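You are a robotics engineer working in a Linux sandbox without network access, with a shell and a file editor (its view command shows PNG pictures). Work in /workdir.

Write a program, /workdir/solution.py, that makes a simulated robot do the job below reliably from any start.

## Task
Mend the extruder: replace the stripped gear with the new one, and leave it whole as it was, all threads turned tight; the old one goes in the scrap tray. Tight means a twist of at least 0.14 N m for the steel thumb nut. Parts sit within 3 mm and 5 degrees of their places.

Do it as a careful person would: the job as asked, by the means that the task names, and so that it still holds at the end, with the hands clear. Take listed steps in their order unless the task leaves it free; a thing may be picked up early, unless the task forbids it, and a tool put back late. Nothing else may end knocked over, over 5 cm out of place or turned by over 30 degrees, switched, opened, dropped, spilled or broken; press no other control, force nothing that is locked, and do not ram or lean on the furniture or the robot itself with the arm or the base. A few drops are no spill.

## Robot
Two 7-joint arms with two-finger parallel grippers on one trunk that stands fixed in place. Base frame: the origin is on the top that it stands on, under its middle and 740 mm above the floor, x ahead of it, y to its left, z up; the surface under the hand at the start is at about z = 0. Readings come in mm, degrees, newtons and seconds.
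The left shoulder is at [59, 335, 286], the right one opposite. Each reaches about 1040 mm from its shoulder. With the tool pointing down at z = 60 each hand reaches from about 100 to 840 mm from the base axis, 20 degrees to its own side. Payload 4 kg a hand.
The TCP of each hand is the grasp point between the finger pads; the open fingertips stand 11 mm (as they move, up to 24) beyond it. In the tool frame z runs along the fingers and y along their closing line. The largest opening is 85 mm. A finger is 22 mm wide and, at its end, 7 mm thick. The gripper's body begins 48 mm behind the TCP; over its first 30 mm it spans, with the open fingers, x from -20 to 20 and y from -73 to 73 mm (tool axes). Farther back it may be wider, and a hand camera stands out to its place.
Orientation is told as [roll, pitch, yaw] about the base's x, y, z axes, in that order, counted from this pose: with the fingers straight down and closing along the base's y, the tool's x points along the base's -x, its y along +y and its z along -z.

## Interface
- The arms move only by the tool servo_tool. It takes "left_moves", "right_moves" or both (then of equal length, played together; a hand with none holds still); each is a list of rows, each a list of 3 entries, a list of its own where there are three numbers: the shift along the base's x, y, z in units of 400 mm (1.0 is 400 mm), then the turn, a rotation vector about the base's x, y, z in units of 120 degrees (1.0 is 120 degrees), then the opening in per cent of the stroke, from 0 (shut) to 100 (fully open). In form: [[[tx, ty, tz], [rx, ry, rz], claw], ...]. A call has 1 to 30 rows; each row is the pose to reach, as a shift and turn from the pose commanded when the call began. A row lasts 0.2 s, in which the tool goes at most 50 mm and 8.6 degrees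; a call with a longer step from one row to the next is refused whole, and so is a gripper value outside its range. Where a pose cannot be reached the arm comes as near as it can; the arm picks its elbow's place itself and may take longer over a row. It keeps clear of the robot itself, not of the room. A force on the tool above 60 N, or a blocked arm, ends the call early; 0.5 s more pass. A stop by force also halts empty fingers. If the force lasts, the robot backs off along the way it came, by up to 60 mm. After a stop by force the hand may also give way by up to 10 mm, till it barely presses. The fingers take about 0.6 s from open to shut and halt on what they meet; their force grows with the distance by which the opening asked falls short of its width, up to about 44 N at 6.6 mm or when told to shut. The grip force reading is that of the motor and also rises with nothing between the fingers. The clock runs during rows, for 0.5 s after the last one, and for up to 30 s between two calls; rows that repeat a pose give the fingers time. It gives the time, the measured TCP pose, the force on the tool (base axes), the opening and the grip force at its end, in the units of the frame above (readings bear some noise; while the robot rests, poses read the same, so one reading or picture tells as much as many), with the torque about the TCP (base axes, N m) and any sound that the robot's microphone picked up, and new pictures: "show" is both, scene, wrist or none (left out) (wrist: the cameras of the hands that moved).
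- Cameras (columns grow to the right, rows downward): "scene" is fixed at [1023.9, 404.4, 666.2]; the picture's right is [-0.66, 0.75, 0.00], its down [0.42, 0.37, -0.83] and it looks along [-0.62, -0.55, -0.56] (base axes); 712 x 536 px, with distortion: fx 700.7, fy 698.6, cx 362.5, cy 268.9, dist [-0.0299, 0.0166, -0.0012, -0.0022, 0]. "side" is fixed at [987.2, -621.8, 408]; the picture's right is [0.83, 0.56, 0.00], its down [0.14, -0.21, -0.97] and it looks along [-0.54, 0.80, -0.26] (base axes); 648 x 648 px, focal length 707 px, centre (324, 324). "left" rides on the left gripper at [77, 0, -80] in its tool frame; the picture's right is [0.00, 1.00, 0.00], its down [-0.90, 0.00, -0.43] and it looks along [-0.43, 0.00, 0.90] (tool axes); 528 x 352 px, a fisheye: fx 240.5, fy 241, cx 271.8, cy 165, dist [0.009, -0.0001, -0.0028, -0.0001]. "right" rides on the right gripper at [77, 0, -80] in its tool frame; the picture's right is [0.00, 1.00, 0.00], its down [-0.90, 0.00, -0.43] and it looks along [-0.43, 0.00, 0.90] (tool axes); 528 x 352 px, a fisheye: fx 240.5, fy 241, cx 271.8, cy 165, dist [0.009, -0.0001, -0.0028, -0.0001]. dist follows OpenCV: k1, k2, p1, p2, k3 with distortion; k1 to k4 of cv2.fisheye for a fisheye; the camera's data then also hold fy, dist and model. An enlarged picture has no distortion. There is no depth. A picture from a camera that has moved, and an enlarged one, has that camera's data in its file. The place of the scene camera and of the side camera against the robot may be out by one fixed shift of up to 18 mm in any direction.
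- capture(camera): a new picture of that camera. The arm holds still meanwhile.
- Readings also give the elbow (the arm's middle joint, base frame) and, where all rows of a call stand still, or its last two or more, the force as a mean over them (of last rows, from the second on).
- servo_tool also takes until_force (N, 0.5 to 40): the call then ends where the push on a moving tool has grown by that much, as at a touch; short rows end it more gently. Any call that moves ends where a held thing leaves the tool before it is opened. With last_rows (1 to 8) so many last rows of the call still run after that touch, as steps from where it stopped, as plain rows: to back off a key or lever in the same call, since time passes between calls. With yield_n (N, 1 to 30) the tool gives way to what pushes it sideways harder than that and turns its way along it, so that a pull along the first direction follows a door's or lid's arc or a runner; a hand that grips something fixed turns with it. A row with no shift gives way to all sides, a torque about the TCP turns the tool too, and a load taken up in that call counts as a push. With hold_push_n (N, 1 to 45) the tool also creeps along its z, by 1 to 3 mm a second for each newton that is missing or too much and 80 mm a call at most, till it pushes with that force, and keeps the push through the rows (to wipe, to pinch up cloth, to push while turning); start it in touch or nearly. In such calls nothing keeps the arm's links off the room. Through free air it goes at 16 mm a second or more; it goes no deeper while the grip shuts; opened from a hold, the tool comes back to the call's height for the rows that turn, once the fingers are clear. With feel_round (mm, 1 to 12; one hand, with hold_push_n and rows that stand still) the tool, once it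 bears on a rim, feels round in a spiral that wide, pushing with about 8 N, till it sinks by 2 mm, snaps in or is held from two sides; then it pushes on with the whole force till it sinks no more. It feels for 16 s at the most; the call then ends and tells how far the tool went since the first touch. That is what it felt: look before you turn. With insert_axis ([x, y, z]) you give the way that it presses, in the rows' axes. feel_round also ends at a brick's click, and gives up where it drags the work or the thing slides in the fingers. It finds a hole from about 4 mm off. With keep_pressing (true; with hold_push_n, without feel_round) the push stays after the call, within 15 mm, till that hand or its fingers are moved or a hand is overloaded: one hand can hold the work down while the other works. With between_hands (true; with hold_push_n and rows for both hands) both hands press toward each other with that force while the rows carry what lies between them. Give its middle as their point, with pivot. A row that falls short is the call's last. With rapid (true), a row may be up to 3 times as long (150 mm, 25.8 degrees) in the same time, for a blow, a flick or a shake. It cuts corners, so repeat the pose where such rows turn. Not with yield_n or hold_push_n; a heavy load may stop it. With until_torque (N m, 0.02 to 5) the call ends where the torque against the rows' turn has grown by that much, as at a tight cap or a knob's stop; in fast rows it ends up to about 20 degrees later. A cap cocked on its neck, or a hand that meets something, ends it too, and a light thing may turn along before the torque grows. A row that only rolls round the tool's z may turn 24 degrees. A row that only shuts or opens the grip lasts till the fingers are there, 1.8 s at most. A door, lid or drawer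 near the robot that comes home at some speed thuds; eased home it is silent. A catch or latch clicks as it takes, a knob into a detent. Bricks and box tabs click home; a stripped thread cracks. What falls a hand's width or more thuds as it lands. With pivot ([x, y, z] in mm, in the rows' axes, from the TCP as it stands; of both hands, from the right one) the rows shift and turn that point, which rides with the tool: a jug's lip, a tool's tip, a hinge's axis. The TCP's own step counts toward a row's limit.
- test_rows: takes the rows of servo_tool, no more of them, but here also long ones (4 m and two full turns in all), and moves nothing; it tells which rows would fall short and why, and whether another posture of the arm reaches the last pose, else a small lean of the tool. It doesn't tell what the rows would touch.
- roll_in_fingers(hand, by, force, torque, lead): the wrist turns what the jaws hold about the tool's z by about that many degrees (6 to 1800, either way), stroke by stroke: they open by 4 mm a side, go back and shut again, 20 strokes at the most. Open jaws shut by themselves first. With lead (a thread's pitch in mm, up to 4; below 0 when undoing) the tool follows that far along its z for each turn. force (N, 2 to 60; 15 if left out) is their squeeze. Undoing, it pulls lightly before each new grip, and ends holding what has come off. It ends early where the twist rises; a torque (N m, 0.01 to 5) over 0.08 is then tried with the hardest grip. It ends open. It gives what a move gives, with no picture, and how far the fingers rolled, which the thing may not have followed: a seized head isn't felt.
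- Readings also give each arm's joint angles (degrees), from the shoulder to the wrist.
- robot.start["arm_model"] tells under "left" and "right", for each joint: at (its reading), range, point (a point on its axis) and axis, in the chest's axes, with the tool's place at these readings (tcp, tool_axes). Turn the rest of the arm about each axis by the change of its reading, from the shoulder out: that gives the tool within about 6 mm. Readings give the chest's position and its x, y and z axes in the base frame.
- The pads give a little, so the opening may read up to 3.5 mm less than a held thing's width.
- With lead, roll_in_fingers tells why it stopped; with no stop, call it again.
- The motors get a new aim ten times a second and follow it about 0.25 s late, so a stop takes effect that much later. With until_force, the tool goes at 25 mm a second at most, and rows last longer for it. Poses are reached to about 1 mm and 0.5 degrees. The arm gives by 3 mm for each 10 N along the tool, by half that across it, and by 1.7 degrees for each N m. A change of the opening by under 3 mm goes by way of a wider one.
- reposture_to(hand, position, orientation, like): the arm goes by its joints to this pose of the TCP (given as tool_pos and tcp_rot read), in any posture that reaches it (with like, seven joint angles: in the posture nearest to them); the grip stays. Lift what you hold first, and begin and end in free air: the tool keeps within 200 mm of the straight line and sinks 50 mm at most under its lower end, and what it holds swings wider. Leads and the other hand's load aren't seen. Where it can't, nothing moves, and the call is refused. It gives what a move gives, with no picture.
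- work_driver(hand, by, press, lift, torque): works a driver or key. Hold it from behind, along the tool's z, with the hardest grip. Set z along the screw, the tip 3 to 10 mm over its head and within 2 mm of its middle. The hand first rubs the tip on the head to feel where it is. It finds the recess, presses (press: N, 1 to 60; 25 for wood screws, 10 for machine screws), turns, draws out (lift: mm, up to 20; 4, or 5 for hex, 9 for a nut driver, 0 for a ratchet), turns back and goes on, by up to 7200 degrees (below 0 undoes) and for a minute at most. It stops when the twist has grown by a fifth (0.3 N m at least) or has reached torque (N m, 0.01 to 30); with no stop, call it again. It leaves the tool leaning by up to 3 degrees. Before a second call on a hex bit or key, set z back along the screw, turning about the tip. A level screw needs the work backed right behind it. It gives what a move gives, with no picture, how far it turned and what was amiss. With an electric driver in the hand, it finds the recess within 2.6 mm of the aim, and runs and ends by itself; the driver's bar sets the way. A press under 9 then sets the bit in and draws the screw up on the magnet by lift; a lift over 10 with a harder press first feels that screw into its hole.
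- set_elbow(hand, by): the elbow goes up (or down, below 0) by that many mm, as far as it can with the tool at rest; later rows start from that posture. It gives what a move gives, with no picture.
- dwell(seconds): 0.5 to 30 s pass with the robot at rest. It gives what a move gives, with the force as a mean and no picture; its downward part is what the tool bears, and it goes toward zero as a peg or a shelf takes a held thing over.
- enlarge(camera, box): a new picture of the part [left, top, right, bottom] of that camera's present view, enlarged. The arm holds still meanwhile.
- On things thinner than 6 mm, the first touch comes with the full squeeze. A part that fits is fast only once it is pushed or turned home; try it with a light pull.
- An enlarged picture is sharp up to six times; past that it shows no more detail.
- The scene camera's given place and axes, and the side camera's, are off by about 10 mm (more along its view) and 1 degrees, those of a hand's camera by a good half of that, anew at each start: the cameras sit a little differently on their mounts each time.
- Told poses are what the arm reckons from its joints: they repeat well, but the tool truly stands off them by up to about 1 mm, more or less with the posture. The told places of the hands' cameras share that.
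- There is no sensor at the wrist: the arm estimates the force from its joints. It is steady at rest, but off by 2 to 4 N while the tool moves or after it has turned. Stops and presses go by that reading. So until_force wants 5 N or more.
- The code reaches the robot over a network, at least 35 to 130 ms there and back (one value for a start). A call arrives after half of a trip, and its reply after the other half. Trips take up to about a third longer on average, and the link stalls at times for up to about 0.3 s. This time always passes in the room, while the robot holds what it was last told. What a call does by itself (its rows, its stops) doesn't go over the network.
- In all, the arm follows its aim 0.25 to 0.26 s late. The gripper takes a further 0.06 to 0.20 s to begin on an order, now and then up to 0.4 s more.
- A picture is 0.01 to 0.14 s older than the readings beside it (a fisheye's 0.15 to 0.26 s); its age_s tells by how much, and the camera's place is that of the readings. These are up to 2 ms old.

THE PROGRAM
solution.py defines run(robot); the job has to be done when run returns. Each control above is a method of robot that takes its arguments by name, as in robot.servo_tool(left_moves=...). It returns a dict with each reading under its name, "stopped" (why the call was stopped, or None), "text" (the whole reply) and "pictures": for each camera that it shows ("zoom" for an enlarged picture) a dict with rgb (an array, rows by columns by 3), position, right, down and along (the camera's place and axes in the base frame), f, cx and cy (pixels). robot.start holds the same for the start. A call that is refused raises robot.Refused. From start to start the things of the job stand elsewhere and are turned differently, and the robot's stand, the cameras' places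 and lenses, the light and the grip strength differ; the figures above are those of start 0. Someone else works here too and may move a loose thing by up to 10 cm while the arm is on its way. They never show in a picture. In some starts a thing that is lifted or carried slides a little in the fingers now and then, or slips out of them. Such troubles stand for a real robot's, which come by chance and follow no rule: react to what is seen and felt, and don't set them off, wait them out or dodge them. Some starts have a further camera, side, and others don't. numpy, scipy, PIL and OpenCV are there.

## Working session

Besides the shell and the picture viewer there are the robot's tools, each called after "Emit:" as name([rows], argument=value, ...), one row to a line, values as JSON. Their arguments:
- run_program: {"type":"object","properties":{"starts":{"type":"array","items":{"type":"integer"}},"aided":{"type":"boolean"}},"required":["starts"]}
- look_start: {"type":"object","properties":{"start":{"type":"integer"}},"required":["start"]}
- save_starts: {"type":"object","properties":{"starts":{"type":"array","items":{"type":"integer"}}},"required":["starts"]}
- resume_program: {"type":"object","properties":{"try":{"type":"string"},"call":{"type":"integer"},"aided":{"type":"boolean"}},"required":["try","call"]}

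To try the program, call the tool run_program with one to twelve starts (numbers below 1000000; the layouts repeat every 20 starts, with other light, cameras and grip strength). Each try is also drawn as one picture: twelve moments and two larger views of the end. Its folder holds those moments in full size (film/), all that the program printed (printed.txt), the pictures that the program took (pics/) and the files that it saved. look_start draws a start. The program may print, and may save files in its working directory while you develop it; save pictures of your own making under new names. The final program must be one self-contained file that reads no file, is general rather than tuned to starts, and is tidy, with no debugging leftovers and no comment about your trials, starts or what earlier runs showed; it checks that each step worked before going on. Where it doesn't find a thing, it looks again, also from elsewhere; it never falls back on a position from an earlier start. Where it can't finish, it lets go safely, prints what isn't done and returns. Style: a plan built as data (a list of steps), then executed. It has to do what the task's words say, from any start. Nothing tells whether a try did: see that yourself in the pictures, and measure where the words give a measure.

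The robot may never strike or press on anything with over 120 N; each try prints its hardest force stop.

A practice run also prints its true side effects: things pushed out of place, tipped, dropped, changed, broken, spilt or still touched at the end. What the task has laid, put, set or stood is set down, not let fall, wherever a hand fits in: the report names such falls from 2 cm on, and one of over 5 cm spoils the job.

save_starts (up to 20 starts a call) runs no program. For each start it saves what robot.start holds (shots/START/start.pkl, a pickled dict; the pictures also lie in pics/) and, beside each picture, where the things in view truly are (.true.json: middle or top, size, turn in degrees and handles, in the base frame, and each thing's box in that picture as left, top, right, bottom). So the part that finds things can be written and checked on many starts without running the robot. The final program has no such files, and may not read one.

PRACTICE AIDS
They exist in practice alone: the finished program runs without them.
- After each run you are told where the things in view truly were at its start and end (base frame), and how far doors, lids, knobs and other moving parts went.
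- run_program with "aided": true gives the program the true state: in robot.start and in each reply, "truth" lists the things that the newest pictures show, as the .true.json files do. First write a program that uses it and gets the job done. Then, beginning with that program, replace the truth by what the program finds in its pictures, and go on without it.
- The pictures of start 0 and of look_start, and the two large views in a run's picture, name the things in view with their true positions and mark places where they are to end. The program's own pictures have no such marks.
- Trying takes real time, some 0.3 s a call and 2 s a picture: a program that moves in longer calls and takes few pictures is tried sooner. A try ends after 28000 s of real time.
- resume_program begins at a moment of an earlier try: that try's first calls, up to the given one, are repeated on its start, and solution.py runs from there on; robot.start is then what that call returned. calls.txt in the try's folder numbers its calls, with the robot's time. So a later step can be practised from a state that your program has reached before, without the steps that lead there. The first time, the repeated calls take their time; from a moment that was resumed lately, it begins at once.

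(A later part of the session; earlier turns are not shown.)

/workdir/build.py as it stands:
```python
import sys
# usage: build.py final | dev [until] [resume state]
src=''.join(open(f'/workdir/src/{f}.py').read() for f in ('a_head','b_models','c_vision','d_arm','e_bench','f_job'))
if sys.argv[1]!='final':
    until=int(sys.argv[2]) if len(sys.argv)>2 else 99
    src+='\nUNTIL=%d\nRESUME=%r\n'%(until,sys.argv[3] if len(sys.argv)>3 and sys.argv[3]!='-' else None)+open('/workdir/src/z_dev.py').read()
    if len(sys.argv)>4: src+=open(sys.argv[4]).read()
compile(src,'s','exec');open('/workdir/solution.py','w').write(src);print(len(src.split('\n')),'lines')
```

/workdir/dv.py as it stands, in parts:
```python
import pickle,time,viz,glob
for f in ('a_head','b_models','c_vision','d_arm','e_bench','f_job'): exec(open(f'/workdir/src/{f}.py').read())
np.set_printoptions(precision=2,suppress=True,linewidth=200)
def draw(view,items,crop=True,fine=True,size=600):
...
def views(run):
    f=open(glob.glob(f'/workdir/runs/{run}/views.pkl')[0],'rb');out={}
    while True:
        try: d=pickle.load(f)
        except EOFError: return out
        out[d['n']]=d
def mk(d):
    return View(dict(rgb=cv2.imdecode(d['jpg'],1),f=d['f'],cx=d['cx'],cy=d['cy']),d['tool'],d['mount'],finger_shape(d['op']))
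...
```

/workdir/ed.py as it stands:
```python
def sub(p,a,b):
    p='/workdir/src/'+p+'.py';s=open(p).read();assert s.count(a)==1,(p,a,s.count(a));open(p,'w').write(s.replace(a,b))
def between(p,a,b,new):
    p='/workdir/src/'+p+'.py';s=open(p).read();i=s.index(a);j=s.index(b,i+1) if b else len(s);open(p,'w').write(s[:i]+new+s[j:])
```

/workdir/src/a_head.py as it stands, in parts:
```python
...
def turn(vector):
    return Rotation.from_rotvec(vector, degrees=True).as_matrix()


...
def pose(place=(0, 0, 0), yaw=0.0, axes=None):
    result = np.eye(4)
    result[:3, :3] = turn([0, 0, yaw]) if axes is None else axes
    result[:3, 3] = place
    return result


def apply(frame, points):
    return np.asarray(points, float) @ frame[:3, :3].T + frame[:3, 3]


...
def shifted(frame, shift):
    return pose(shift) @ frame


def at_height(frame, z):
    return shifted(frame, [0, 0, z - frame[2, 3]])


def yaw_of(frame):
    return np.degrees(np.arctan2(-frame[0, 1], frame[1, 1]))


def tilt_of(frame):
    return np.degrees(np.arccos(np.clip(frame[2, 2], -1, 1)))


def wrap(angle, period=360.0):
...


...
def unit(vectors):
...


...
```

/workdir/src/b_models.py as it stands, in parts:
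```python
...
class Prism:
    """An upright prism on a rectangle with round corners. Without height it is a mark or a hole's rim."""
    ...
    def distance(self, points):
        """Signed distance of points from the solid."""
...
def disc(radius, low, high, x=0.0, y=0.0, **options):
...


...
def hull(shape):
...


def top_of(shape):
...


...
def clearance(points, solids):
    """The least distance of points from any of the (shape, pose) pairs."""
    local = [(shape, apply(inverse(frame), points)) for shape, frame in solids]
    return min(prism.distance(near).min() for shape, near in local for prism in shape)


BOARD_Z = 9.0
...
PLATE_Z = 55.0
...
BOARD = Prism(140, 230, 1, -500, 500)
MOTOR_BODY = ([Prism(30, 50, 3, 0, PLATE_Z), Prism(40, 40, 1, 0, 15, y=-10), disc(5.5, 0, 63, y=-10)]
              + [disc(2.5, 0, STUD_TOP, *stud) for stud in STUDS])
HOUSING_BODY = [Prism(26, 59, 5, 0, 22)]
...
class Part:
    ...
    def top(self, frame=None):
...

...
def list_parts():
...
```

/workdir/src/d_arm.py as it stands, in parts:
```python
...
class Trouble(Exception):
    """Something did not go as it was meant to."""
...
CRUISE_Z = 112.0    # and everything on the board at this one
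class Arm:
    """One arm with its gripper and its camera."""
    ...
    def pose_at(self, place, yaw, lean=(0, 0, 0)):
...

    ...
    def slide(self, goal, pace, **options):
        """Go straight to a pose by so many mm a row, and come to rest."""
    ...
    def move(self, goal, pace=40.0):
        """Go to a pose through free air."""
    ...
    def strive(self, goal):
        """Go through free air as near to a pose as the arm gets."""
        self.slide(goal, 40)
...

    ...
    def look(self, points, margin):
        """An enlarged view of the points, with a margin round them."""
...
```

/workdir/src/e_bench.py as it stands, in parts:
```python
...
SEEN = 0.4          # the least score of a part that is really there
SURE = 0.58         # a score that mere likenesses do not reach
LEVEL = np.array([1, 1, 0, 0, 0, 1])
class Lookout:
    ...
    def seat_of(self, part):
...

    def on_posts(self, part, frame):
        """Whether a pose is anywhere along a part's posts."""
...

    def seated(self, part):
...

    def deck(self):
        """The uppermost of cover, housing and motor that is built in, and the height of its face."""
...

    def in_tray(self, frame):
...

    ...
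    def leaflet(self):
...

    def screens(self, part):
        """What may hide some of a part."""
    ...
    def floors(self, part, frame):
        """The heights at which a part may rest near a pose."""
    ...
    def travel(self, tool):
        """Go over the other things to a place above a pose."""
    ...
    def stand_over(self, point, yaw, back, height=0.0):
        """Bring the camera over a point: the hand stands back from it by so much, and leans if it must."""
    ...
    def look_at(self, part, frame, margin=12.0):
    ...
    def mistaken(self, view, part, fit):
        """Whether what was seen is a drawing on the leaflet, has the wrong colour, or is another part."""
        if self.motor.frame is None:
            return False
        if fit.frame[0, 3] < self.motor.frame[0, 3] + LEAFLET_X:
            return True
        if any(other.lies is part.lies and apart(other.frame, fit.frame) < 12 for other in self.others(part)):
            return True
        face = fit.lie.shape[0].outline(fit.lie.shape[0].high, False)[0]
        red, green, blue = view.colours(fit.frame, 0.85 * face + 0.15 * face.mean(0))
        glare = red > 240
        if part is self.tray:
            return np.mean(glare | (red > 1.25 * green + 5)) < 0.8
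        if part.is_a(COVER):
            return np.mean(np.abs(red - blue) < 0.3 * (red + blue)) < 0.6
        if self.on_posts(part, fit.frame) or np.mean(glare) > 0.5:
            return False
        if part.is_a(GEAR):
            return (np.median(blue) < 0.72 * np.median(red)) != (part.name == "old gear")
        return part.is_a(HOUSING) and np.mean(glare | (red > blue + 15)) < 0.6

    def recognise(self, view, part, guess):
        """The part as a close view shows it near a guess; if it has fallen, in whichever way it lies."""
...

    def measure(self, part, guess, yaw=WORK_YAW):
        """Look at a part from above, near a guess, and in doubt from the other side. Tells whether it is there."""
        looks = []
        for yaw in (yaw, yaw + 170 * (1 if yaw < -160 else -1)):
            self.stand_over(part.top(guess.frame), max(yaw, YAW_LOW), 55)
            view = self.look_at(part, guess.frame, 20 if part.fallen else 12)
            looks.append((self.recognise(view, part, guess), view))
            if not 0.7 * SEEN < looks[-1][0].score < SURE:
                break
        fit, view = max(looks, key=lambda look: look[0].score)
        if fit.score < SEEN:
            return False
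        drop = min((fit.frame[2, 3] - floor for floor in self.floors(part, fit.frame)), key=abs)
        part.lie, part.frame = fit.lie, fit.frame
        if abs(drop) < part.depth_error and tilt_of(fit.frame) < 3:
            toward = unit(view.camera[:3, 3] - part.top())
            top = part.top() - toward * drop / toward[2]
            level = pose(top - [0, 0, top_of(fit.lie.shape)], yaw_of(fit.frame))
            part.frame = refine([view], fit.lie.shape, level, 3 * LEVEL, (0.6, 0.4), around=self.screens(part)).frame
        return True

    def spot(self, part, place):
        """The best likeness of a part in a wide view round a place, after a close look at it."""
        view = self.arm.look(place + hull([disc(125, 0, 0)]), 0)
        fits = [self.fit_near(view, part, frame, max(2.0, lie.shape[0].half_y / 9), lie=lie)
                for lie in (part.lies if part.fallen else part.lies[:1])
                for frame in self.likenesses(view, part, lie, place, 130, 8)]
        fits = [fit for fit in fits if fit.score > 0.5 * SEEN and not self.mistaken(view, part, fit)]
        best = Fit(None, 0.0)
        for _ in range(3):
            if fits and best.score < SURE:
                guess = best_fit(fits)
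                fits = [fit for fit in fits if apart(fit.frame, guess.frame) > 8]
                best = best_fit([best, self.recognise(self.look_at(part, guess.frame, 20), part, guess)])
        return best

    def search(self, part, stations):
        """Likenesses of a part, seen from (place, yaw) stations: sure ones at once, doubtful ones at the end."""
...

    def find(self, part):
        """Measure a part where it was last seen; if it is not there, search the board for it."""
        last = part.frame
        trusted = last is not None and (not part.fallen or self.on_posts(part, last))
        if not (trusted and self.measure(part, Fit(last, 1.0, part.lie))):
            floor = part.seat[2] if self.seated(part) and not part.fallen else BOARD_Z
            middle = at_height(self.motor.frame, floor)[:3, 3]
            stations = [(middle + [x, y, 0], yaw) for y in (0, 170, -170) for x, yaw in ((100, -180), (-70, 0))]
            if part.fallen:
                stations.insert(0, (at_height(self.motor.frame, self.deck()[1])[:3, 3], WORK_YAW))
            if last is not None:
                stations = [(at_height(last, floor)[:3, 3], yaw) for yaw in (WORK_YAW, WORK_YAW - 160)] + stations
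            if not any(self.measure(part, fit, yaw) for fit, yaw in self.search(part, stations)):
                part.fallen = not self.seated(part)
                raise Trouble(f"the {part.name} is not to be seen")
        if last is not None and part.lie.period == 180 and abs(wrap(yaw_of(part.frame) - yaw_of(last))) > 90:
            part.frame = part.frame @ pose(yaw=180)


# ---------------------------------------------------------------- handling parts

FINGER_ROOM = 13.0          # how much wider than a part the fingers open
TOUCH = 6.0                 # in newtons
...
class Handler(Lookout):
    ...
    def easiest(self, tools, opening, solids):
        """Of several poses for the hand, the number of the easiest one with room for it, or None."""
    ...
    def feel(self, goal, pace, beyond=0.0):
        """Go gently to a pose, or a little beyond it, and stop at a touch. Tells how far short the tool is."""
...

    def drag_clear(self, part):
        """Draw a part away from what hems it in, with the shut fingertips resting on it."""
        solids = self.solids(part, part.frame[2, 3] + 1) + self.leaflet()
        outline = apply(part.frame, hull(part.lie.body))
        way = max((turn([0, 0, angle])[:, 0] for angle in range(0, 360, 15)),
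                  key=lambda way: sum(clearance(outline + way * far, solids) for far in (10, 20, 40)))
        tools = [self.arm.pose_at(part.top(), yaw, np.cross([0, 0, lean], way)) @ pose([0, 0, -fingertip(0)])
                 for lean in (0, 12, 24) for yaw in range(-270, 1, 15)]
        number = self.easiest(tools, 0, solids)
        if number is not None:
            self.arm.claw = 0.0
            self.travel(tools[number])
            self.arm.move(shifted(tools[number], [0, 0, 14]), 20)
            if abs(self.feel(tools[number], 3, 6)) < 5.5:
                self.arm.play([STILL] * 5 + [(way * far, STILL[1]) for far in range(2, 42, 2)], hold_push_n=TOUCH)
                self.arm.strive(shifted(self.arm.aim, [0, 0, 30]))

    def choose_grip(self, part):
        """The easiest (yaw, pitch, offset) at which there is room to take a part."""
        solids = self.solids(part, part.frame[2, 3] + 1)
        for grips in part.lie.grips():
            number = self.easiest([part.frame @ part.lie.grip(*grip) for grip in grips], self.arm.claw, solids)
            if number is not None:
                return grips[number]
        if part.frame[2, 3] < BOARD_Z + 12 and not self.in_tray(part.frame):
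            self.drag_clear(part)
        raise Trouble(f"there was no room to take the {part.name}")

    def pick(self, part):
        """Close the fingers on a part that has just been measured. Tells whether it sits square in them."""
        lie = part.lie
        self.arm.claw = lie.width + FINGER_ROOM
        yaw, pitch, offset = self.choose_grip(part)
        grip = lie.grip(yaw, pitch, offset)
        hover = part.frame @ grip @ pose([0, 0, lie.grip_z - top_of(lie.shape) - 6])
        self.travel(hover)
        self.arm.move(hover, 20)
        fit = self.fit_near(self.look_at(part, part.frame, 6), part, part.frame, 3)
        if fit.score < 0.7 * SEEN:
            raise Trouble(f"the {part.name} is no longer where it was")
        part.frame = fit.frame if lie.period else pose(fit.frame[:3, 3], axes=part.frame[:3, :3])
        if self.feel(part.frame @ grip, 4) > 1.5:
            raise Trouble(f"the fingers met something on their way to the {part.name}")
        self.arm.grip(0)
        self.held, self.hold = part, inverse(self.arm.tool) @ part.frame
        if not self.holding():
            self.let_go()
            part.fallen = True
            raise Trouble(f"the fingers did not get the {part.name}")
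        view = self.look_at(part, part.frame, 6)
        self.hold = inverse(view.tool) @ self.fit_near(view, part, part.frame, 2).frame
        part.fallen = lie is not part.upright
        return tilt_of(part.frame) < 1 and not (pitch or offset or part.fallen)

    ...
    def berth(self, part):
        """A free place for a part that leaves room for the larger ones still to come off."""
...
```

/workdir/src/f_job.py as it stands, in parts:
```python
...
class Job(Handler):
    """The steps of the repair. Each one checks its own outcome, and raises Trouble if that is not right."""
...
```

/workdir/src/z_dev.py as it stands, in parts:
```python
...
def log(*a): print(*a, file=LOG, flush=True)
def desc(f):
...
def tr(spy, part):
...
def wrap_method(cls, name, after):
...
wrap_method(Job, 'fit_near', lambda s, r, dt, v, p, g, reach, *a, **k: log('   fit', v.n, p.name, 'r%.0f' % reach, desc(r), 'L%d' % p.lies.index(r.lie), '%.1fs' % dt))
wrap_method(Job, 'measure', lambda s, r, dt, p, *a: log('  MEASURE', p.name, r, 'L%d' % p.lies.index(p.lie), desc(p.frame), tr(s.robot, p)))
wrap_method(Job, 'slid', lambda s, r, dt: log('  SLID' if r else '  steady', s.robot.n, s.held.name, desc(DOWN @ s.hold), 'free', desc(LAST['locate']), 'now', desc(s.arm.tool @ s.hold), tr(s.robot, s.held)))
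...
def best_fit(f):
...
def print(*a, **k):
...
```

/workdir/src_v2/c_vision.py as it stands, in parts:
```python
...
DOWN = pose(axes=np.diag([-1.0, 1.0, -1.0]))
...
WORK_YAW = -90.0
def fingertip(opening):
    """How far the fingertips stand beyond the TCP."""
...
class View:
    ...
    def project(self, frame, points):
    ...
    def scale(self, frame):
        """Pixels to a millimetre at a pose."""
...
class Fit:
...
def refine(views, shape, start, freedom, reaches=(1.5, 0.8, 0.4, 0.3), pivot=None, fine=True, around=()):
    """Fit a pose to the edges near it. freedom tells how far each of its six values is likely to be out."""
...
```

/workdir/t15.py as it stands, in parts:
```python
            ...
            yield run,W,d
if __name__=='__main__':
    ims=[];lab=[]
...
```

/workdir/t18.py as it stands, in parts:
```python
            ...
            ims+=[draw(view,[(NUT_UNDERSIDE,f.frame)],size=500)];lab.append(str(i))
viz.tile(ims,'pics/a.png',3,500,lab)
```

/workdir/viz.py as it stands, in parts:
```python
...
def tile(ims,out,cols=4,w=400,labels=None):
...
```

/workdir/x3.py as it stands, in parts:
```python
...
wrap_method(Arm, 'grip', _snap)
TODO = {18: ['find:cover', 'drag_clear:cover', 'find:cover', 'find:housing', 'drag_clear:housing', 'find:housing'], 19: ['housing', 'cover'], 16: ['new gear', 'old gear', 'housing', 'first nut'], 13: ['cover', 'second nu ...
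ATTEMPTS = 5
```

```bash
cd /workdir && cat > ev.sh <<'EOF'
#!/bin/bash
for r in "$@"; do echo "== $r"; grep -h "MEAS\|!!\|PICK\|hold_push\|repos\|heard\|SLID\|SEAT" runs/$r*/log.txt | sed -e 's/  */ /g; s/\[ /[/g; s/ \]/]/g; s/servo //; s/Tz [-0-9.]* //; s/ j \[[^]]*\]//; s/ax\[-*0\. -*0\.\]//g; s/\.0\b//g; s/MEASURE/M/' | cut -c1-${W:-130}; done
EOF
chmod +x ev.sh; ./ev.sh 026 027
```

```text
== 026
 M new gear True L0 [537.42 -40.01 13.96] y1.3 ax[14.1 -0.7] [([539, -40, 22], 73, 14, [8, 36])]
 PICK new gear False [-2.87 0.27 -33.52] y28.7 ax[15.8 -0.2] [([539, -40, 22], 72, 14, [8, 36])]
 M new gear True L0 [560.19 -41.69 9.] y-63.2  [([560, -41, 18], 26, 0, [9, 28])]
 M old gear True L1 [514.18 -35.97 9.] y-104.2  [([508, -36, 20], -68, 126, [-5, 44])]
 PICK old gear False [6.03 0.13 -30.31] y88.6 ax[-35.4 0.3] [([507, -36, 20], -68, 126, [-5, 44])]
 M old gear True L0 [489.95 -40.94 9.] y-6.6  [([489, -41, 18], -17, 0, [9, 28])]
 M housing True L1 [633.21 -116.33 9.] y15.2  [([633, -117, 20], 105, 180, [9, 31])]
 PICK housing False [5.69 0.2 -30.02] y90.2 ax[-30.4 0.] [([633, -117, 20], 105, 180, [9, 31])]
 M housing True L0 [641.17 -41.18 9.] y180  [([641, -40, 20], -90, 0, [9, 31])]
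 M first nut True L1 [560.84 -221.44 9.] y0  [([560, -221, 16], 135, 180, [9, 22]), ([368, 10, 7], 73, 180, [0, 13])]
 PICK first nut False [-0.2 0.27 -34.3] y90.2 ax[0. 0.2] [([561, -221, 16], 135, 179, [9, 22]), ([368, 10, 7], 73, 180, [0, 13])]
 . 134 repos t783.2 [329.9 -429.7 380.4] [0.1 -0.1 -90.2] F [0.6 0.6 -2.] op 24.4 0 {'position': [330, -430, 380], 'like': [0, 15,
 M first nut True L0 [540.91 8.35 9.] y0.1  [([540, 9, 16], -135, 0, [9, 22]), ([368, 10, 7], 73, 180, [0, 13])]
== 027
 M cover True L1 [526.1 -10.73 9.27] y13.4 ax[-16.5 -27.] [([529, 1, 39], 104, 72, [18, 61])]
!! cover: there was no room to take the cover
 M cover True L1 [518.82 -17.16 5.81] y13.6  [([529, 1, 39], 104, 72, [18, 61])]
!! cover: the fingers did not get the cover
 M cover True L1 [542.53 -17.01 13.45] y23.8 ax[10.9 4.5] [([544, -16, 18], 114, 168, [9, 27])]
 . 139 t642 [578.7 3.8 39.] [-0.1 -0.1 -164.9] F [-1.2 -0.1 0.2] op 0 34.4 ('d', [34.6, 20, 0], 0) {'hold_push_n': 6} 
!! cover: there was no room to take the cover
 M cover True L1 [543. -16.61 9.] y22.7  [([543, -16, 14], 113, 180, [9, 18])]
 . 152 t666.4 [578.3 3.5 37.1] [0.2 0.2 -165.] F [1.4 1.3 -0.5] op 0 34.4 ('d', [34.6, 20, 0], 0) {'hold_push_n': 6} 
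!! cover: there was no room to take the cover
 M cover False L1 [543. -16.61 9.] y22.7  [([565, -6, 30], 115, 90, [9, 51])]
 M cover True L1 [605.22 -231.4 13.18] y180 ax[-20.7 -0.1] [([565, -6, 30], 115, 90, [9, 51])]
!! cover: the cover is no longer where it was
!! Not done: cover
 M second nut True L0 [466.79 -17.12 66.05] y-0  [([556, -170, 16], -174, 180, [9, 22]), ([510, -19, 16], 165, 180, [9, 22])]
!! second nut: there was no room to take the second nut
 M second nut True L0 [467.01 -17.06 65.42] y-0  [([556, -170, 16], -174, 180, [9, 22]), ([510, -19, 16], 165, 180, [9, 22])]
!! second nut: there was no room to take the second nut
 M second nut True L0 [466.95 -17.09 65.56] y-0.1  [([556, -170, 16], -174, 180, [9, 22]), ([510, -19, 16], 165, 180, [9, 22])]
!! second nut: there was no room to take the second nut
 M second nut True L0 [467.06 -17.18 65.8] y-0  [([556, -170, 16], -174, 180, [9, 22]), ([510, -19, 16], 165, 180, [9, 22])]
!! second nut: there was no room to take the second nut
 M second nut True L0 [466.9 -17.07 66.27] y0  [([556, -170, 16], -174, 180, [9, 22]), ([510, -19, 16], 165, 180, [9, 22])]
!! second nut: there was no room to take the second nut
!! Not done: second nut
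```

```bash
cd /workdir && cat > e.py <<'EOF'
from ed import *
between('e_bench','    def drag_clear','    def choose_grip','''    def push_clear(self, part):
        """Push a part away from what hems it in, with the side of the shut fingers."""
        solids = self.solids(part, part.frame[2, 3] + 1) + self.leaflet()
        outline, middle = apply(part.frame, hull(part.lie.body)), part.frame[:3, 3]
        angles = yaw_of(part.frame) + np.arange(0, 360, 90 if part.upright.period else 15)
        paths = [np.linspace(0, 30 + part.lie.body[0].half_y, 4)[:, None] * turn([0, 0, angle])[:, 0] for angle in angles]
        rooms = [[clearance(outline + shift, solids) for shift in path] for path in paths]
        for room, path, angle in sorted(zip(rooms, paths, angles), key=lambda plan: -plan[0][-1]):
            way = unit(path[-1])
            behind = [*(middle + way * (((outline - middle) @ way).min() - 16))[:2], BOARD_Z + 2]
            leans = [np.zeros(3)] + [turn([0, 0, angle + side])[:, 0] * 25 for side in range(0, 360, 90)]
            tools = [self.arm.pose_at(behind, angle * self.arm.mirror + side, lean) for lean in leans
                     for side in range(0, 360, 90)]
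            tools = [tool @ pose([0, 0, -fingertip(0) - tilt_of(tool @ DOWN) / 6]) for tool in tools]
            passed = [(shape, shifted(frame, -shift)) for shape, frame in solids for shift in path]
            number = self.easiest(tools, 0, passed) if min(room) > min(room[0], 2) - 3 else None
            if number is not None:
                self.arm.claw = 0.0
                self.travel(tools[number] @ pose([0, 0, -40]))
                self.arm.move(tools[number] @ pose([0, 0, -40]), 20)
                if self.feel(tools[number], 4) < 3:
                    self.arm.slide(shifted(self.arm.aim, path[-1]), 5, until_force=1.5 * TOUCH)
                    part.frame, part.fallen = shifted(part.frame, path[-1]), True
                return self.arm.strive(shifted(self.arm.aim, -5 * way) @ pose([0, 0, -40]))

''')
sub('e_bench','self.drag_clear(part)','self.push_clear(part)')
between('e_bench','    def measure(','    def spot(','''    def measure(self, part, guess, yaw=WORK_YAW):
        """A part near a guess, as seen from above and, in doubt, also aslant from the side away from the motor."""
        outward = np.angle(complex(*(self.motor.frame - guess.frame)[:2, 3]), deg=True) * self.arm.mirror
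        looks = []
        for yaw, back in ((yaw, 55), (np.clip(wrap(outward + 140), -150, 150) - 140, 0)):
            self.stand_over(part.top(guess.frame), yaw, back)
            view = self.look_at(part, guess.frame, 20 if part.fallen else 12)
            looks.append((self.recognise(view, part, guess), view))
            if looks[0][0].score > SURE or (looks[0][0].score < 0.7 * SEEN and not part.fallen):
                break
        fit, view = max(looks, key=lambda look: look[0].score)
        drop = min((fit.frame[2, 3] - floor for floor in self.floors(part, fit.frame)), key=abs)
        if abs(drop) < part.depth_error and tilt_of(fit.frame) < 3:
            height = [0, 0, top_of(fit.lie.shape)]
            toward = unit(view.camera[:3, 3] - apply(fit.frame, height))
            level = pose(apply(fit.frame, height) - toward * drop / toward[2] - height, yaw_of(fit.frame))
            fit.frame = refine([view], fit.lie.shape, level, 3 * LEVEL, (0.6, 0.4), around=self.screens(part)).frame
        return fit

''')
between('e_bench','    def find(self','# ---------------------------------------------------------------- handling','''    def stations(self, part):
        """Where to search for a part, the likeliest places first."""
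        floor = part.seat[2] if self.seated(part) and not part.fallen else BOARD_Z
        middle = at_height(self.motor.frame, floor)[:3, 3]
        stations = [(middle + [x, y, 0], yaw) for y in (0, 170, -170) for x, yaw in ((100, -180), (-70, 0))]
        if part.fallen:
            stations.insert(0, (at_height(self.motor.frame, self.deck()[1])[:3, 3], WORK_YAW))
        if part.frame is not None:
            stations = [(at_height(part.frame, floor)[:3, 3], yaw) for yaw in (WORK_YAW, WORK_YAW - 160)] + stations
        return stations

    def find(self, part):
        """Measure a part where it was last seen; if it is not there, search the board for it."""
        last, best = part.frame, Fit(None, 0.0)
        if last is not None and (not part.fallen or self.on_posts(part, last)):
            best = self.measure(part, Fit(last, 1.0, part.lie))
        if best.score < (SURE if part.fallen else SEEN):
            for fit, yaw in self.search(part, self.stations(part)):
                best = best_fit([best, self.measure(part, fit, yaw)])
                if best.score > 0.9 * SURE:
                    break
        if best.score < SEEN:
            part.fallen = not self.seated(part)
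            raise Trouble(f"the {part.name} is not to be seen")
        part.lie, part.frame = best.lie, best.frame
        if last is not None and part.lie.period == 180 and abs(wrap(yaw_of(part.frame) - yaw_of(last))) > 90:
            part.frame = part.frame @ pose(yaw=180)


''')
sub('b_models','''MOTOR_BODY = ([Prism(30, 50, 3, 0, PLATE_Z), Prism(40, 40, 1, 0, 15, y=-10), disc(5.5, 0, 63, y=-10)]
              + [disc''','''MOTOR_BODY = ([Prism(30, 50, 3, 50, PLATE_Z), Prism(28, 28, 1, 0, 50, y=-10), Prism(40, 40, 1, 0, 15, y=-10),
               disc(5.5, 0, 63, y=-10)] + [disc''')
EOF
python e.py; python build.py dev 99 - x3.py; python - <<'EOF'
import cv2
from dv import *
W=views('027_start13');ims=[]
ns=[n for n in W if mk(W[n]).scale(W[n]['frames']['motor'])<3]
for n in ns[-8:]:
    v=mk(W[n]);fr=pose([482,-54,0]);
    if len(ims)<3 and (np.abs(v.project(fr,[[0,0,30]])-264)<200).all():
        sh=MOTOR_BODY[:3]+[replace(MOTOR_BODY[1],high=15.3,low=15.3)]
        ims.append(draw(v,[(sh,fr)],size=450))
viz.tile(ims,'pics/a.png',3,450,['']*3)
EOF
```

```text
1576 lines
```

View /workdir/pics/a.png

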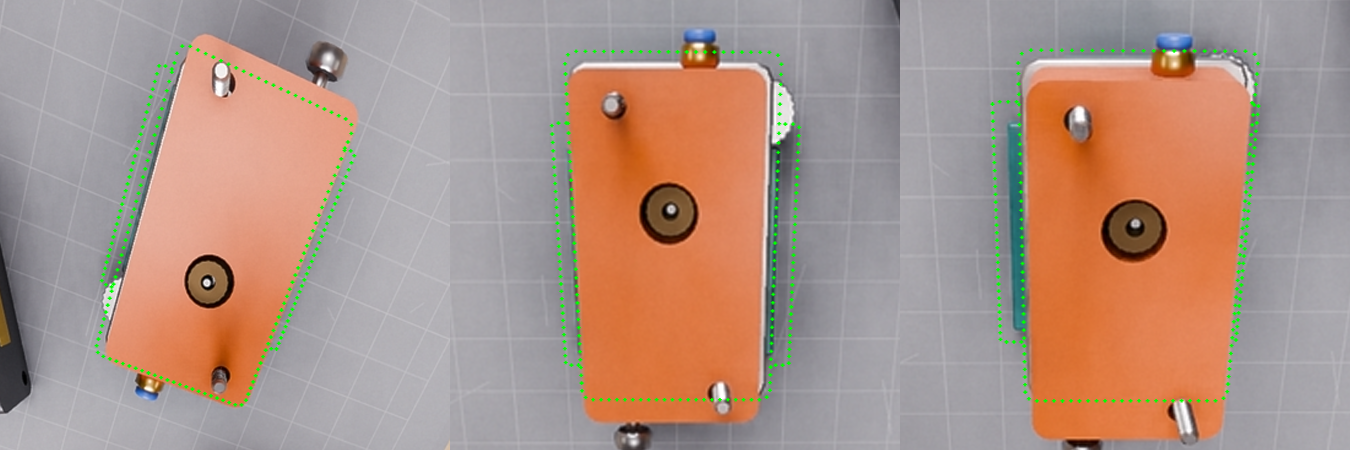

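```bash
cd /workdir && sed -i 's/Prism(40, 40, 1, 0, 15, y=-10)/Prism(37, 37, 1, 0, 15, y=-10)/' src/b_models.py && sed -i 's/drag_clear/push_clear/g' x3.py && cat > e.py <<'EOF'
from ed import *
sub('z_dev',"wrap_method(Job, 'measure', lambda s, r, dt, p, *a: log('  MEASURE', p.name, r, 'L%d' % p.lies.index(p.lie), desc(p.frame), tr(s.robot, p)))","wrap_method(Job, 'measure', lambda s, r, dt, p, *a: log('  MEASURE', s.robot.n, p.name, 'L%d' % p.lies.index(r.lie), desc(r), tr(s.robot, p)))")
EOF
python e.py; sed -i "s/hold_push/'until_force': 9/" ev.sh; python build.py dev 99 - x3.py
```

```text
1576 lines
```

Emit:
resume_program(try="016_start13", call=214, aided=true)

```text
start 13: the program ran to its end; ended at 1456 s after 663 calls; force stops 0; side effects: none; picture: runs/028_start13/film.png
truly, at the start (base frame, mm): new gear middle [670.0, -131.0, 9.0], turned 46.0 degrees; gear housing middle [490.0, -51.0, 66.0], turned 90.0 degrees; housing cover middle [490.0, -50.0, 81.0], turned 90.0 degrees; steel thumb nut middle [504.0, -89.0, 92.0], turned 90.0 degrees; steel thumb nut middle [476.0, -11.0, 92.0], turned 90.0 degrees; scrap tray top [415.0, 115.0, 13.0], turned 90.0 degrees; extruder motor middle [490.0, -50.0, 53.0], turned 90.0 degrees; yellow patch plug middle [388.0, -428.0, 14.0], turned 90.0 degrees; extruder leaflet middle [194.0, -25.0, 133.0], turned 87.0 degrees; scrap tray middle [415.0, 115.0, 20.0], turned 90.0 degrees; extruder project board middle [490.0, -50.0, 25.0], turned 90.0 degrees; yellow patch lead middle [255.0, -428.0, 12.0]; patch lead board middle [255.0, -528.0, 5.0], turned 90.0 degrees
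truly, at the end (base frame, mm): new gear middle [670.0, -131.0, 9.0], turned 46.0 degrees; gear housing middle [490.0, -52.0, 66.0], turned 90.0 degrees; housing cover middle [529.0, 1.0, 39.0], turned 104.0 degrees; steel thumb nut middle [564.0, -166.0, 16.0], turned -174.0 degrees; steel thumb nut middle [523.0, 1.0, 16.0], turned -172.0 degrees; stripped gear middle [490.0, -38.0, 66.0], turned 90.0 degrees; scrap tray top [415.0, 115.0, 13.0], turned 90.0 degrees; extruder motor middle [490.0, -50.0, 53.0], turned 90.0 degrees; extruder project board middle [490.0, -50.0, 25.0], turned 90.0 degrees; scrap tray middle [415.0, 115.0, 20.0], turned 90.0 degrees; extruder leaflet middle [194.0, -25.0, 133.0], turned 87.0 degrees; blue t-shirt middle [273.0, 423.0, 34.0], its own corners (two of the hem, then the upper outer ends) [[274.0, 492.0, 2.0], [273.0, 436.0, 1.0], [180.0, 395.0, 1.0], [355.0, 482.0, 5.0]], the middle of its top edge [268.0, 332.0, 2.0], 21% lying open; yellow patch plug middle [388.0, -428.0, 14.0], turned 90.0 degrees
cover: the cover is no longer where it was
cover: the cover is no longer where it was
cover: the cover is no longer where it was
cover: the cover is no longer where it was
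cover: the cover is no longer where it was
Not done: cover
second nut: there was no room to take the second nut
second nut: there was no room to take the second nut
second nut: there was no room to take the second nut
second nut: there was no room to take the second nut
second nut: there was no room to take the second nut
Not done: second nut
```

```bash
cd /workdir && W=150 ./ev.sh 028 | head -40
```

```text
== 028
 M 60 cover L1 [521.28 0.14 8.76] y13.4 ax[-13.5 -3.9] s0.65 [([529, 1, 39], 104, 72, [18, 61])]
!! cover: the cover is no longer where it was
 M 103 cover L1 [519.56 -1.29 1.2] y13.3 ax[-11.5 -3.6] s0.66 [([529, 1, 39], 104, 72, [18, 61])]
!! cover: the cover is no longer where it was
 M 164 cover L1 [521.5 -1.81 4.83] y13.7 ax[-15.2 -2.9] s0.66 [([529, 1, 39], 104, 72, [18, 61])]
!! cover: the cover is no longer where it was
 M 226 cover L0 [533.36 -27.72 13.96] y14.7 ax[-30. -3.9] s0.39 [([529, 1, 39], 104, 72, [18, 61])]
 M 231 cover L1 [522.53 -5.34 0.39] y13.2 ax[-16.4 -5.9] s0.58 [([529, 1, 39], 104, 72, [18, 61])]
!! cover: the cover is no longer where it was
 M 294 cover L1 [522.4 -5.98 -0.88] y13.3 ax[-16.8 -5.3] s0.59 [([529, 1, 39], 104, 72, [18, 61])]
!! cover: the cover is no longer where it was
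!! Not done: cover
 M 316 second nut L0 [475.97 -13.38 60.56] y0  s0.45 [([564, -166, 16], -174, 180, [9, 22]), ([523, 1, 16], -172, 180, [9, 22])]
 M 357 second nut L1 [526.43 13.25 9.] y-6.8  s0.16 [([564, -166, 16], -174, 180, [9, 22]), ([523, 1, 16], -172, 180, [9, 22])]
 M 362 second nut L0 [545.71 -34.53 9.] y-0.1  s0.30 [([564, -166, 16], -174, 180, [9, 22]), ([523, 1, 16], -172, 180, [9, 22])]
 M 366 second nut L1 [669.46 -131.22 9.27] y-5.3  s0.36 [([564, -166, 16], -174, 180, [9, 22]), ([523, 1, 16], -172, 180, [9, 22])]
!! second nut: there was no room to take the second nut
 M 386 second nut L0 [476.33 -12.31 59.53] y-0  s0.49 [([564, -166, 16], -174, 180, [9, 22]), ([523, 1, 16], -172, 180, [9, 22])]
 M 426 second nut L0 [524.07 14.18 9.] y-0.1  s0.16 [([564, -166, 16], -174, 180, [9, 22]), ([523, 1, 16], -172, 180, [9, 22])]
 M 431 second nut L1 [670.5 -132.81 9.8] y-7  s0.33 [([564, -166, 16], -174, 180, [9, 22]), ([523, 1, 16], -172, 180, [9, 22])]
 M 435 second nut L0 [544.95 -35.68 9.] y-0.1  s0.30 [([564, -166, 16], -174, 180, [9, 22]), ([523, 1, 16], -172, 180, [9, 22])]
!! second nut: there was no room to take the second nut
 M 455 second nut L0 [476.17 -13.76 59.48] y-0  s0.46 [([564, -166, 16], -174, 180, [9, 22]), ([523, 1, 16], -172, 180, [9, 22])]
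 M 496 second nut L0 [523.98 13.95 9.] y-0.1  s0.17 [([564, -166, 16], -174, 180, [9, 22]), ([523, 1, 16], -172, 180, [9, 22])]
 M 501 second nut L1 [670.04 -130.91 9.23] y5.7  s0.33 [([564, -166, 16], -174, 180, [9, 22]), ([523, 1, 16], -172, 180, [9, 22])]
 M 505 second nut L1 [669.27 -131.41 10.71] y3.3  s0.38 [([564, -166, 16], -174, 180, [9, 22]), ([523, 1, 16], -172, 180, [9, 22])]
 M 510 second nut L0 [464.07 -36.91 9.] y0  s0.39 [([564, -166, 16], -174, 180, [9, 22]), ([523, 1, 16], -172, 180, [9, 22])]
!! second nut: there was no room to take the second nut
 M 530 second nut L0 [476.05 -13.49 60.26] y-0  s0.46 [([564, -166, 16], -174, 180, [9, 22]), ([523, 1, 16], -172, 180, [9, 22])]
 M 570 second nut L0 [524.29 14.16 9.] y-0  s0.16 [([564, -166, 16], -174, 180, [9, 22]), ([523, 1, 16], -172, 180, [9, 22])]
 M 575 second nut L0 [544.97 -35.51 9.] y-0.1  s0.31 [([564, -166, 16], -174, 180, [9, 22]), ([523, 1, 16], -172, 180, [9, 22])]
 M 579 second nut L1 [668.97 -130.61 9.69] y11.8  s0.36 [([564, -166, 16], -174, 180, [9, 22]), ([523, 1, 16], -172, 180, [9, 22])]
!! second nut: there was no room to take the second nut
 M 600 second nut L0 [476.51 -13.52 59.3] y-0  s0.47 [([564, -166, 16], -174, 180, [9, 22]), ([523, 1, 16], -172, 180, [9, 22])]
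 M 641 second nut L0 [524.13 14.16 9.] y-0  s0.17 [([564, -166, 16], -174, 180, [9, 22]), ([523, 1, 16], -172, 180, [9, 22])]
 M 646 second nut L1 [669.53 -131.58 10.02] y11.5  s0.38 [([564, -166, 16], -174, 180, [9, 22]), ([523, 1, 16], -172, 180, [9, 22])]
 M 651 second nut L0 [509.65 24.42 9.] y0.1  s0.18 [([564, -166, 16], -174, 180, [9, 22]), ([523, 1, 16], -172, 180, [9, 22])]
 M 656 second nut L0 [544.73 -35.51 9.] y-0.1  s0.30 [([564, -166, 16], -174, 180, [9, 22]), ([523, 1, 16], -172, 180, [9, 22])]
!! second nut: there was no room to take the second nut
```

```bash
cd /workdir && cat > e.py <<'EOF'
from ed import *
sub('b_models','return min(prism.distance(near).min() for shape, near in local for prism in shape)','return min((prism.distance(near).min() for shape, near in local for prism in shape), default=np.inf)')
sub('e_bench','''        if any(other.lies is part.lies''','''        if clearance(apply(fit.frame, [0, 0, top_of(fit.lie.shape)]), self.screens(part)) < -2.6:
            return True
        if any(other.lies is part.lies''')
sub('e_bench','"""Whether what was seen is a drawing on the leaflet, has the wrong colour, or is another part."""','"""Whether what was seen is on the leaflet, inside the extruder, another part, or of the wrong colour."""')
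sub('e_bench','''        if part.frame[2, 3] < BOARD_Z + 12 and not self.in_tray(part.frame):
            self.push_clear(part)
''','''        self.push_clear(part)
''')
sub('e_bench','''with the side of the shut fingers."""
''','''with the side of the shut fingers."""
        if part.frame[2, 3] > BOARD_Z + 15 or self.in_tray(part.frame):
            return
''')
sub('e_bench','''        if fit.score < 0.7 * SEEN:
            raise Trouble(f"the {part.name} is no longer where it was")''','''        if fit.score < 0.7 * SEEN:
            if part.fallen:
                self.push_clear(part)
            raise Trouble(f"the {part.name} does not lie as it was seen")''')
EOF
python e.py; sed -i "s/13: \['cover', 'second nut'\]/13: ['cover']/" x3.py; python build.py dev 99 - x3.py
```

```text
1581 lines
```

Emit:
resume_program(try="016_start13", call=214, aided=true)

```text
start 13: the program ran to its end; ended at 924 s after 317 calls; force stops 0; side effects: none; picture: runs/029_start13/film.png
truly, at the start (base frame, mm): new gear middle [670.0, -131.0, 9.0], turned 46.0 degrees; gear housing middle [490.0, -51.0, 66.0], turned 90.0 degrees; housing cover middle [490.0, -50.0, 81.0], turned 90.0 degrees; steel thumb nut middle [504.0, -89.0, 92.0], turned 90.0 degrees; steel thumb nut middle [476.0, -11.0, 92.0], turned 90.0 degrees; scrap tray top [415.0, 115.0, 13.0], turned 90.0 degrees; extruder motor middle [490.0, -50.0, 53.0], turned 90.0 degrees; yellow patch plug middle [388.0, -428.0, 14.0], turned 90.0 degrees; extruder leaflet middle [194.0, -25.0, 133.0], turned 87.0 degrees; scrap tray middle [415.0, 115.0, 20.0], turned 90.0 degrees; extruder project board middle [490.0, -50.0, 25.0], turned 90.0 degrees; yellow patch lead middle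 [255.0, -428.0, 12.0]; patch lead board middle [255.0, -528.0, 5.0], turned 90.0 degrees
truly, at the end (base frame, mm): new gear middle [670.0, -131.0, 9.0], turned 46.0 degrees; gear housing middle [490.0, -52.0, 66.0], turned 90.0 degrees; housing cover middle [529.0, 1.0, 39.0], turned 104.0 degrees; steel thumb nut middle [564.0, -166.0, 16.0], turned -174.0 degrees; steel thumb nut middle [523.0, 1.0, 16.0], turned -172.0 degrees; scrap tray top [415.0, 115.0, 13.0], turned 90.0 degrees; extruder motor middle [490.0, -50.0, 53.0], turned 90.0 degrees; extruder project board middle [490.0, -50.0, 25.0], turned 90.0 degrees; scrap tray middle [415.0, 115.0, 20.0], turned 90.0 degrees; extruder leaflet middle [194.0, -25.0, 133.0], turned 87.0 degrees; blue t-shirt middle [273.0, 423.0, 34.0], its own corners (two of the hem, then the upper outer ends) [[274.0, 492.0, 2.0], [273.0, 436.0, 1.0], [180.0, 395.0, 1.0], [355.0, 482.0, 5.0]], the middle of its top edge [268.0, 332.0, 2.0], 21% lying open; blue arcade button middle [369.0, 29.0, -280.0], turned 90.0 degrees
cover: the cover does not lie as it was seen
cover: the cover does not lie as it was seen
cover: the cover does not lie as it was seen
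cover: the cover does not lie as it was seen
cover: the cover does not lie as it was seen
Not done: cover
```

```bash
cd /workdir && W=150 ./ev.sh 029 | head -20
```

```text
== 029
 M 61 cover L1 [523.97 -5.12 5.54] y13.6 ax[-19.3 -4.] s0.58 [([529, 1, 39], 104, 72, [18, 61])]
!! cover: the cover does not lie as it was seen
 M 122 cover L1 [524.1 -4.34 6.51] y13.5 ax[-19.6 -4.8] s0.58 [([529, 1, 39], 104, 72, [18, 61])]
!! cover: the cover does not lie as it was seen
 M 182 cover L1 [521.62 0.15 8.19] y13.3 ax[-14.1 -4.1] s0.66 [([529, 1, 39], 104, 72, [18, 61])]
!! cover: the cover does not lie as it was seen
 M 244 cover L1 [519.36 0.28 1.97] y13.1 ax[-11.1 -4.3] s0.65 [([529, 1, 39], 104, 72, [18, 61])]
!! cover: the cover does not lie as it was seen
 M 306 cover L1 [524.27 -5.29 5.13] y13.5 ax[-19.3 -4.6] s0.57 [([529, 1, 39], 104, 72, [18, 61])]
!! cover: the cover does not lie as it was seen
!! Not done: cover
```

```bash
cd /workdir && cat > mock.py <<'EOF'
from dv import *
class Planned(Exception): pass
def mock(motor=(540,-50),tray=(-75,165,0),gear=(100,-100),off=()):
    b=Job.__new__(Job);b.parts=list_parts();b.motor,b.tray=b.parts['motor'],b.parts['tray'];b.held=None;b.felt=[];b.cruise_z=CRUISE_Z
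    arms=[]
    for m in (1,-1):
        a=Arm.__new__(Arm);a.mirror=m;a.shoulder=np.array([59,-335.*m,286]);arms.append(a)
    b.main,b.helper=arms;b.arm=b.main
    b.motor.frame=pose([*motor,0]);b.tray.frame=b.motor.frame@pose([*tray[:2],9],tray[2]);b.parts['new gear'].frame=b.motor.frame@pose([*gear,9])
    for n in ('old gear','housing','cover','first nut','second nut'): b.parts[n].frame=b.seat_of(b.parts[n])
    for n in off: b.parts[n].frame=b.berth(b.parts[n])
    def travel(t): raise Planned(t)
    b.travel=travel
    return b
def plan(b,p):
    b.arm.claw=p.lie.width+FINGER_ROOM
    try: return 'grip',b.choose_grip(p)
    except Planned as e: return 'push',e.args[0]
    except Trouble: return 'none',None
if __name__=='__main__':
    import sys
    rng=np.random.default_rng(1);order=['first nut','second nut','cover','housing','old gear']
    for name in sys.argv[1:]:
        b=mock(off=order[:order.index(name)]);p=b.parts[name];R={};t0=time.time();n=0
        while n<40:
            a=rng.uniform(0,6.28);r=rng.uniform(35,115);fr=b.motor.frame@pose([r*np.cos(a),r*np.sin(a),9],rng.normal(0,25))
            if clearance(apply(fr,hull(p.lie.body)),b.solids(p))<0 or clearance(np.array([f[:3,3] for _,f in b.solids(p)]),[(p.lie.body,fr)])<5: continue
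            n+=1;p.frame=fr;k,t=plan(b,p);R.setdefault(k,[]).append(np.r_[fr[:2,3]-b.motor.frame[:2,3],yaw_of(fr)].round().astype(int).tolist())
        print(name,{k:len(v) for k,v in R.items()},R.get('none'),'%.1fs'%((time.time()-t0)/40))
EOF
export OMP_NUM_THREADS=1; python mock.py cover "first nut" > /tmp/a.txt 2>&1 & python mock.py housing "old gear" > /tmp/b.txt 2>&1; wait; cat /tmp/a.txt /tmp/b.txt; python - <<'EOF'
from mock import *
b=mock(motor=(490,-50),off=['first nut']);p=b.parts['cover'];b.parts['second nut'].frame=pose([523,1,9])
p.frame=pose([521.6,0.15,8.2],13.3)@pose(axes=turn([0,-14,0]));print(plan(b,p))
solids=b.solids(p,9);o=apply(p.frame,hull(p.lie.body))
for a in range(0,360,90): print(a,[round(clearance(o+turn([0,0,a+13.3])[:,0]*f,solids),1) for f in (0,25,50,77)])
EOF
```

```text
cover {'grip': 34, 'push': 5, 'none': 1} [[76, -45, -23]] 0.2s
first nut {'grip': 38, 'none': 2} [[6, 42, 19], [11, 48, -19]] 0.3s
housing {'grip': 38, 'push': 2} None 0.1s
old gear {'grip': 39, 'none': 1} [[11, 48, -19]] 0.2s
('grip', (-90, -24, 18))
0 [np.float64(-9.4), np.float64(-2.9), np.float64(13.0), np.float64(11.2)]
90 [np.float64(-9.4), np.float64(-2.0), np.float64(-5.3), np.float64(17.4)]
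180 [np.float64(-9.4), np.float64(-15.5), np.float64(-20.8), np.float64(-13.3)]
270 [np.float64(-9.4), np.float64(-9.6), np.float64(-9.5), np.float64(-9.5)]
```

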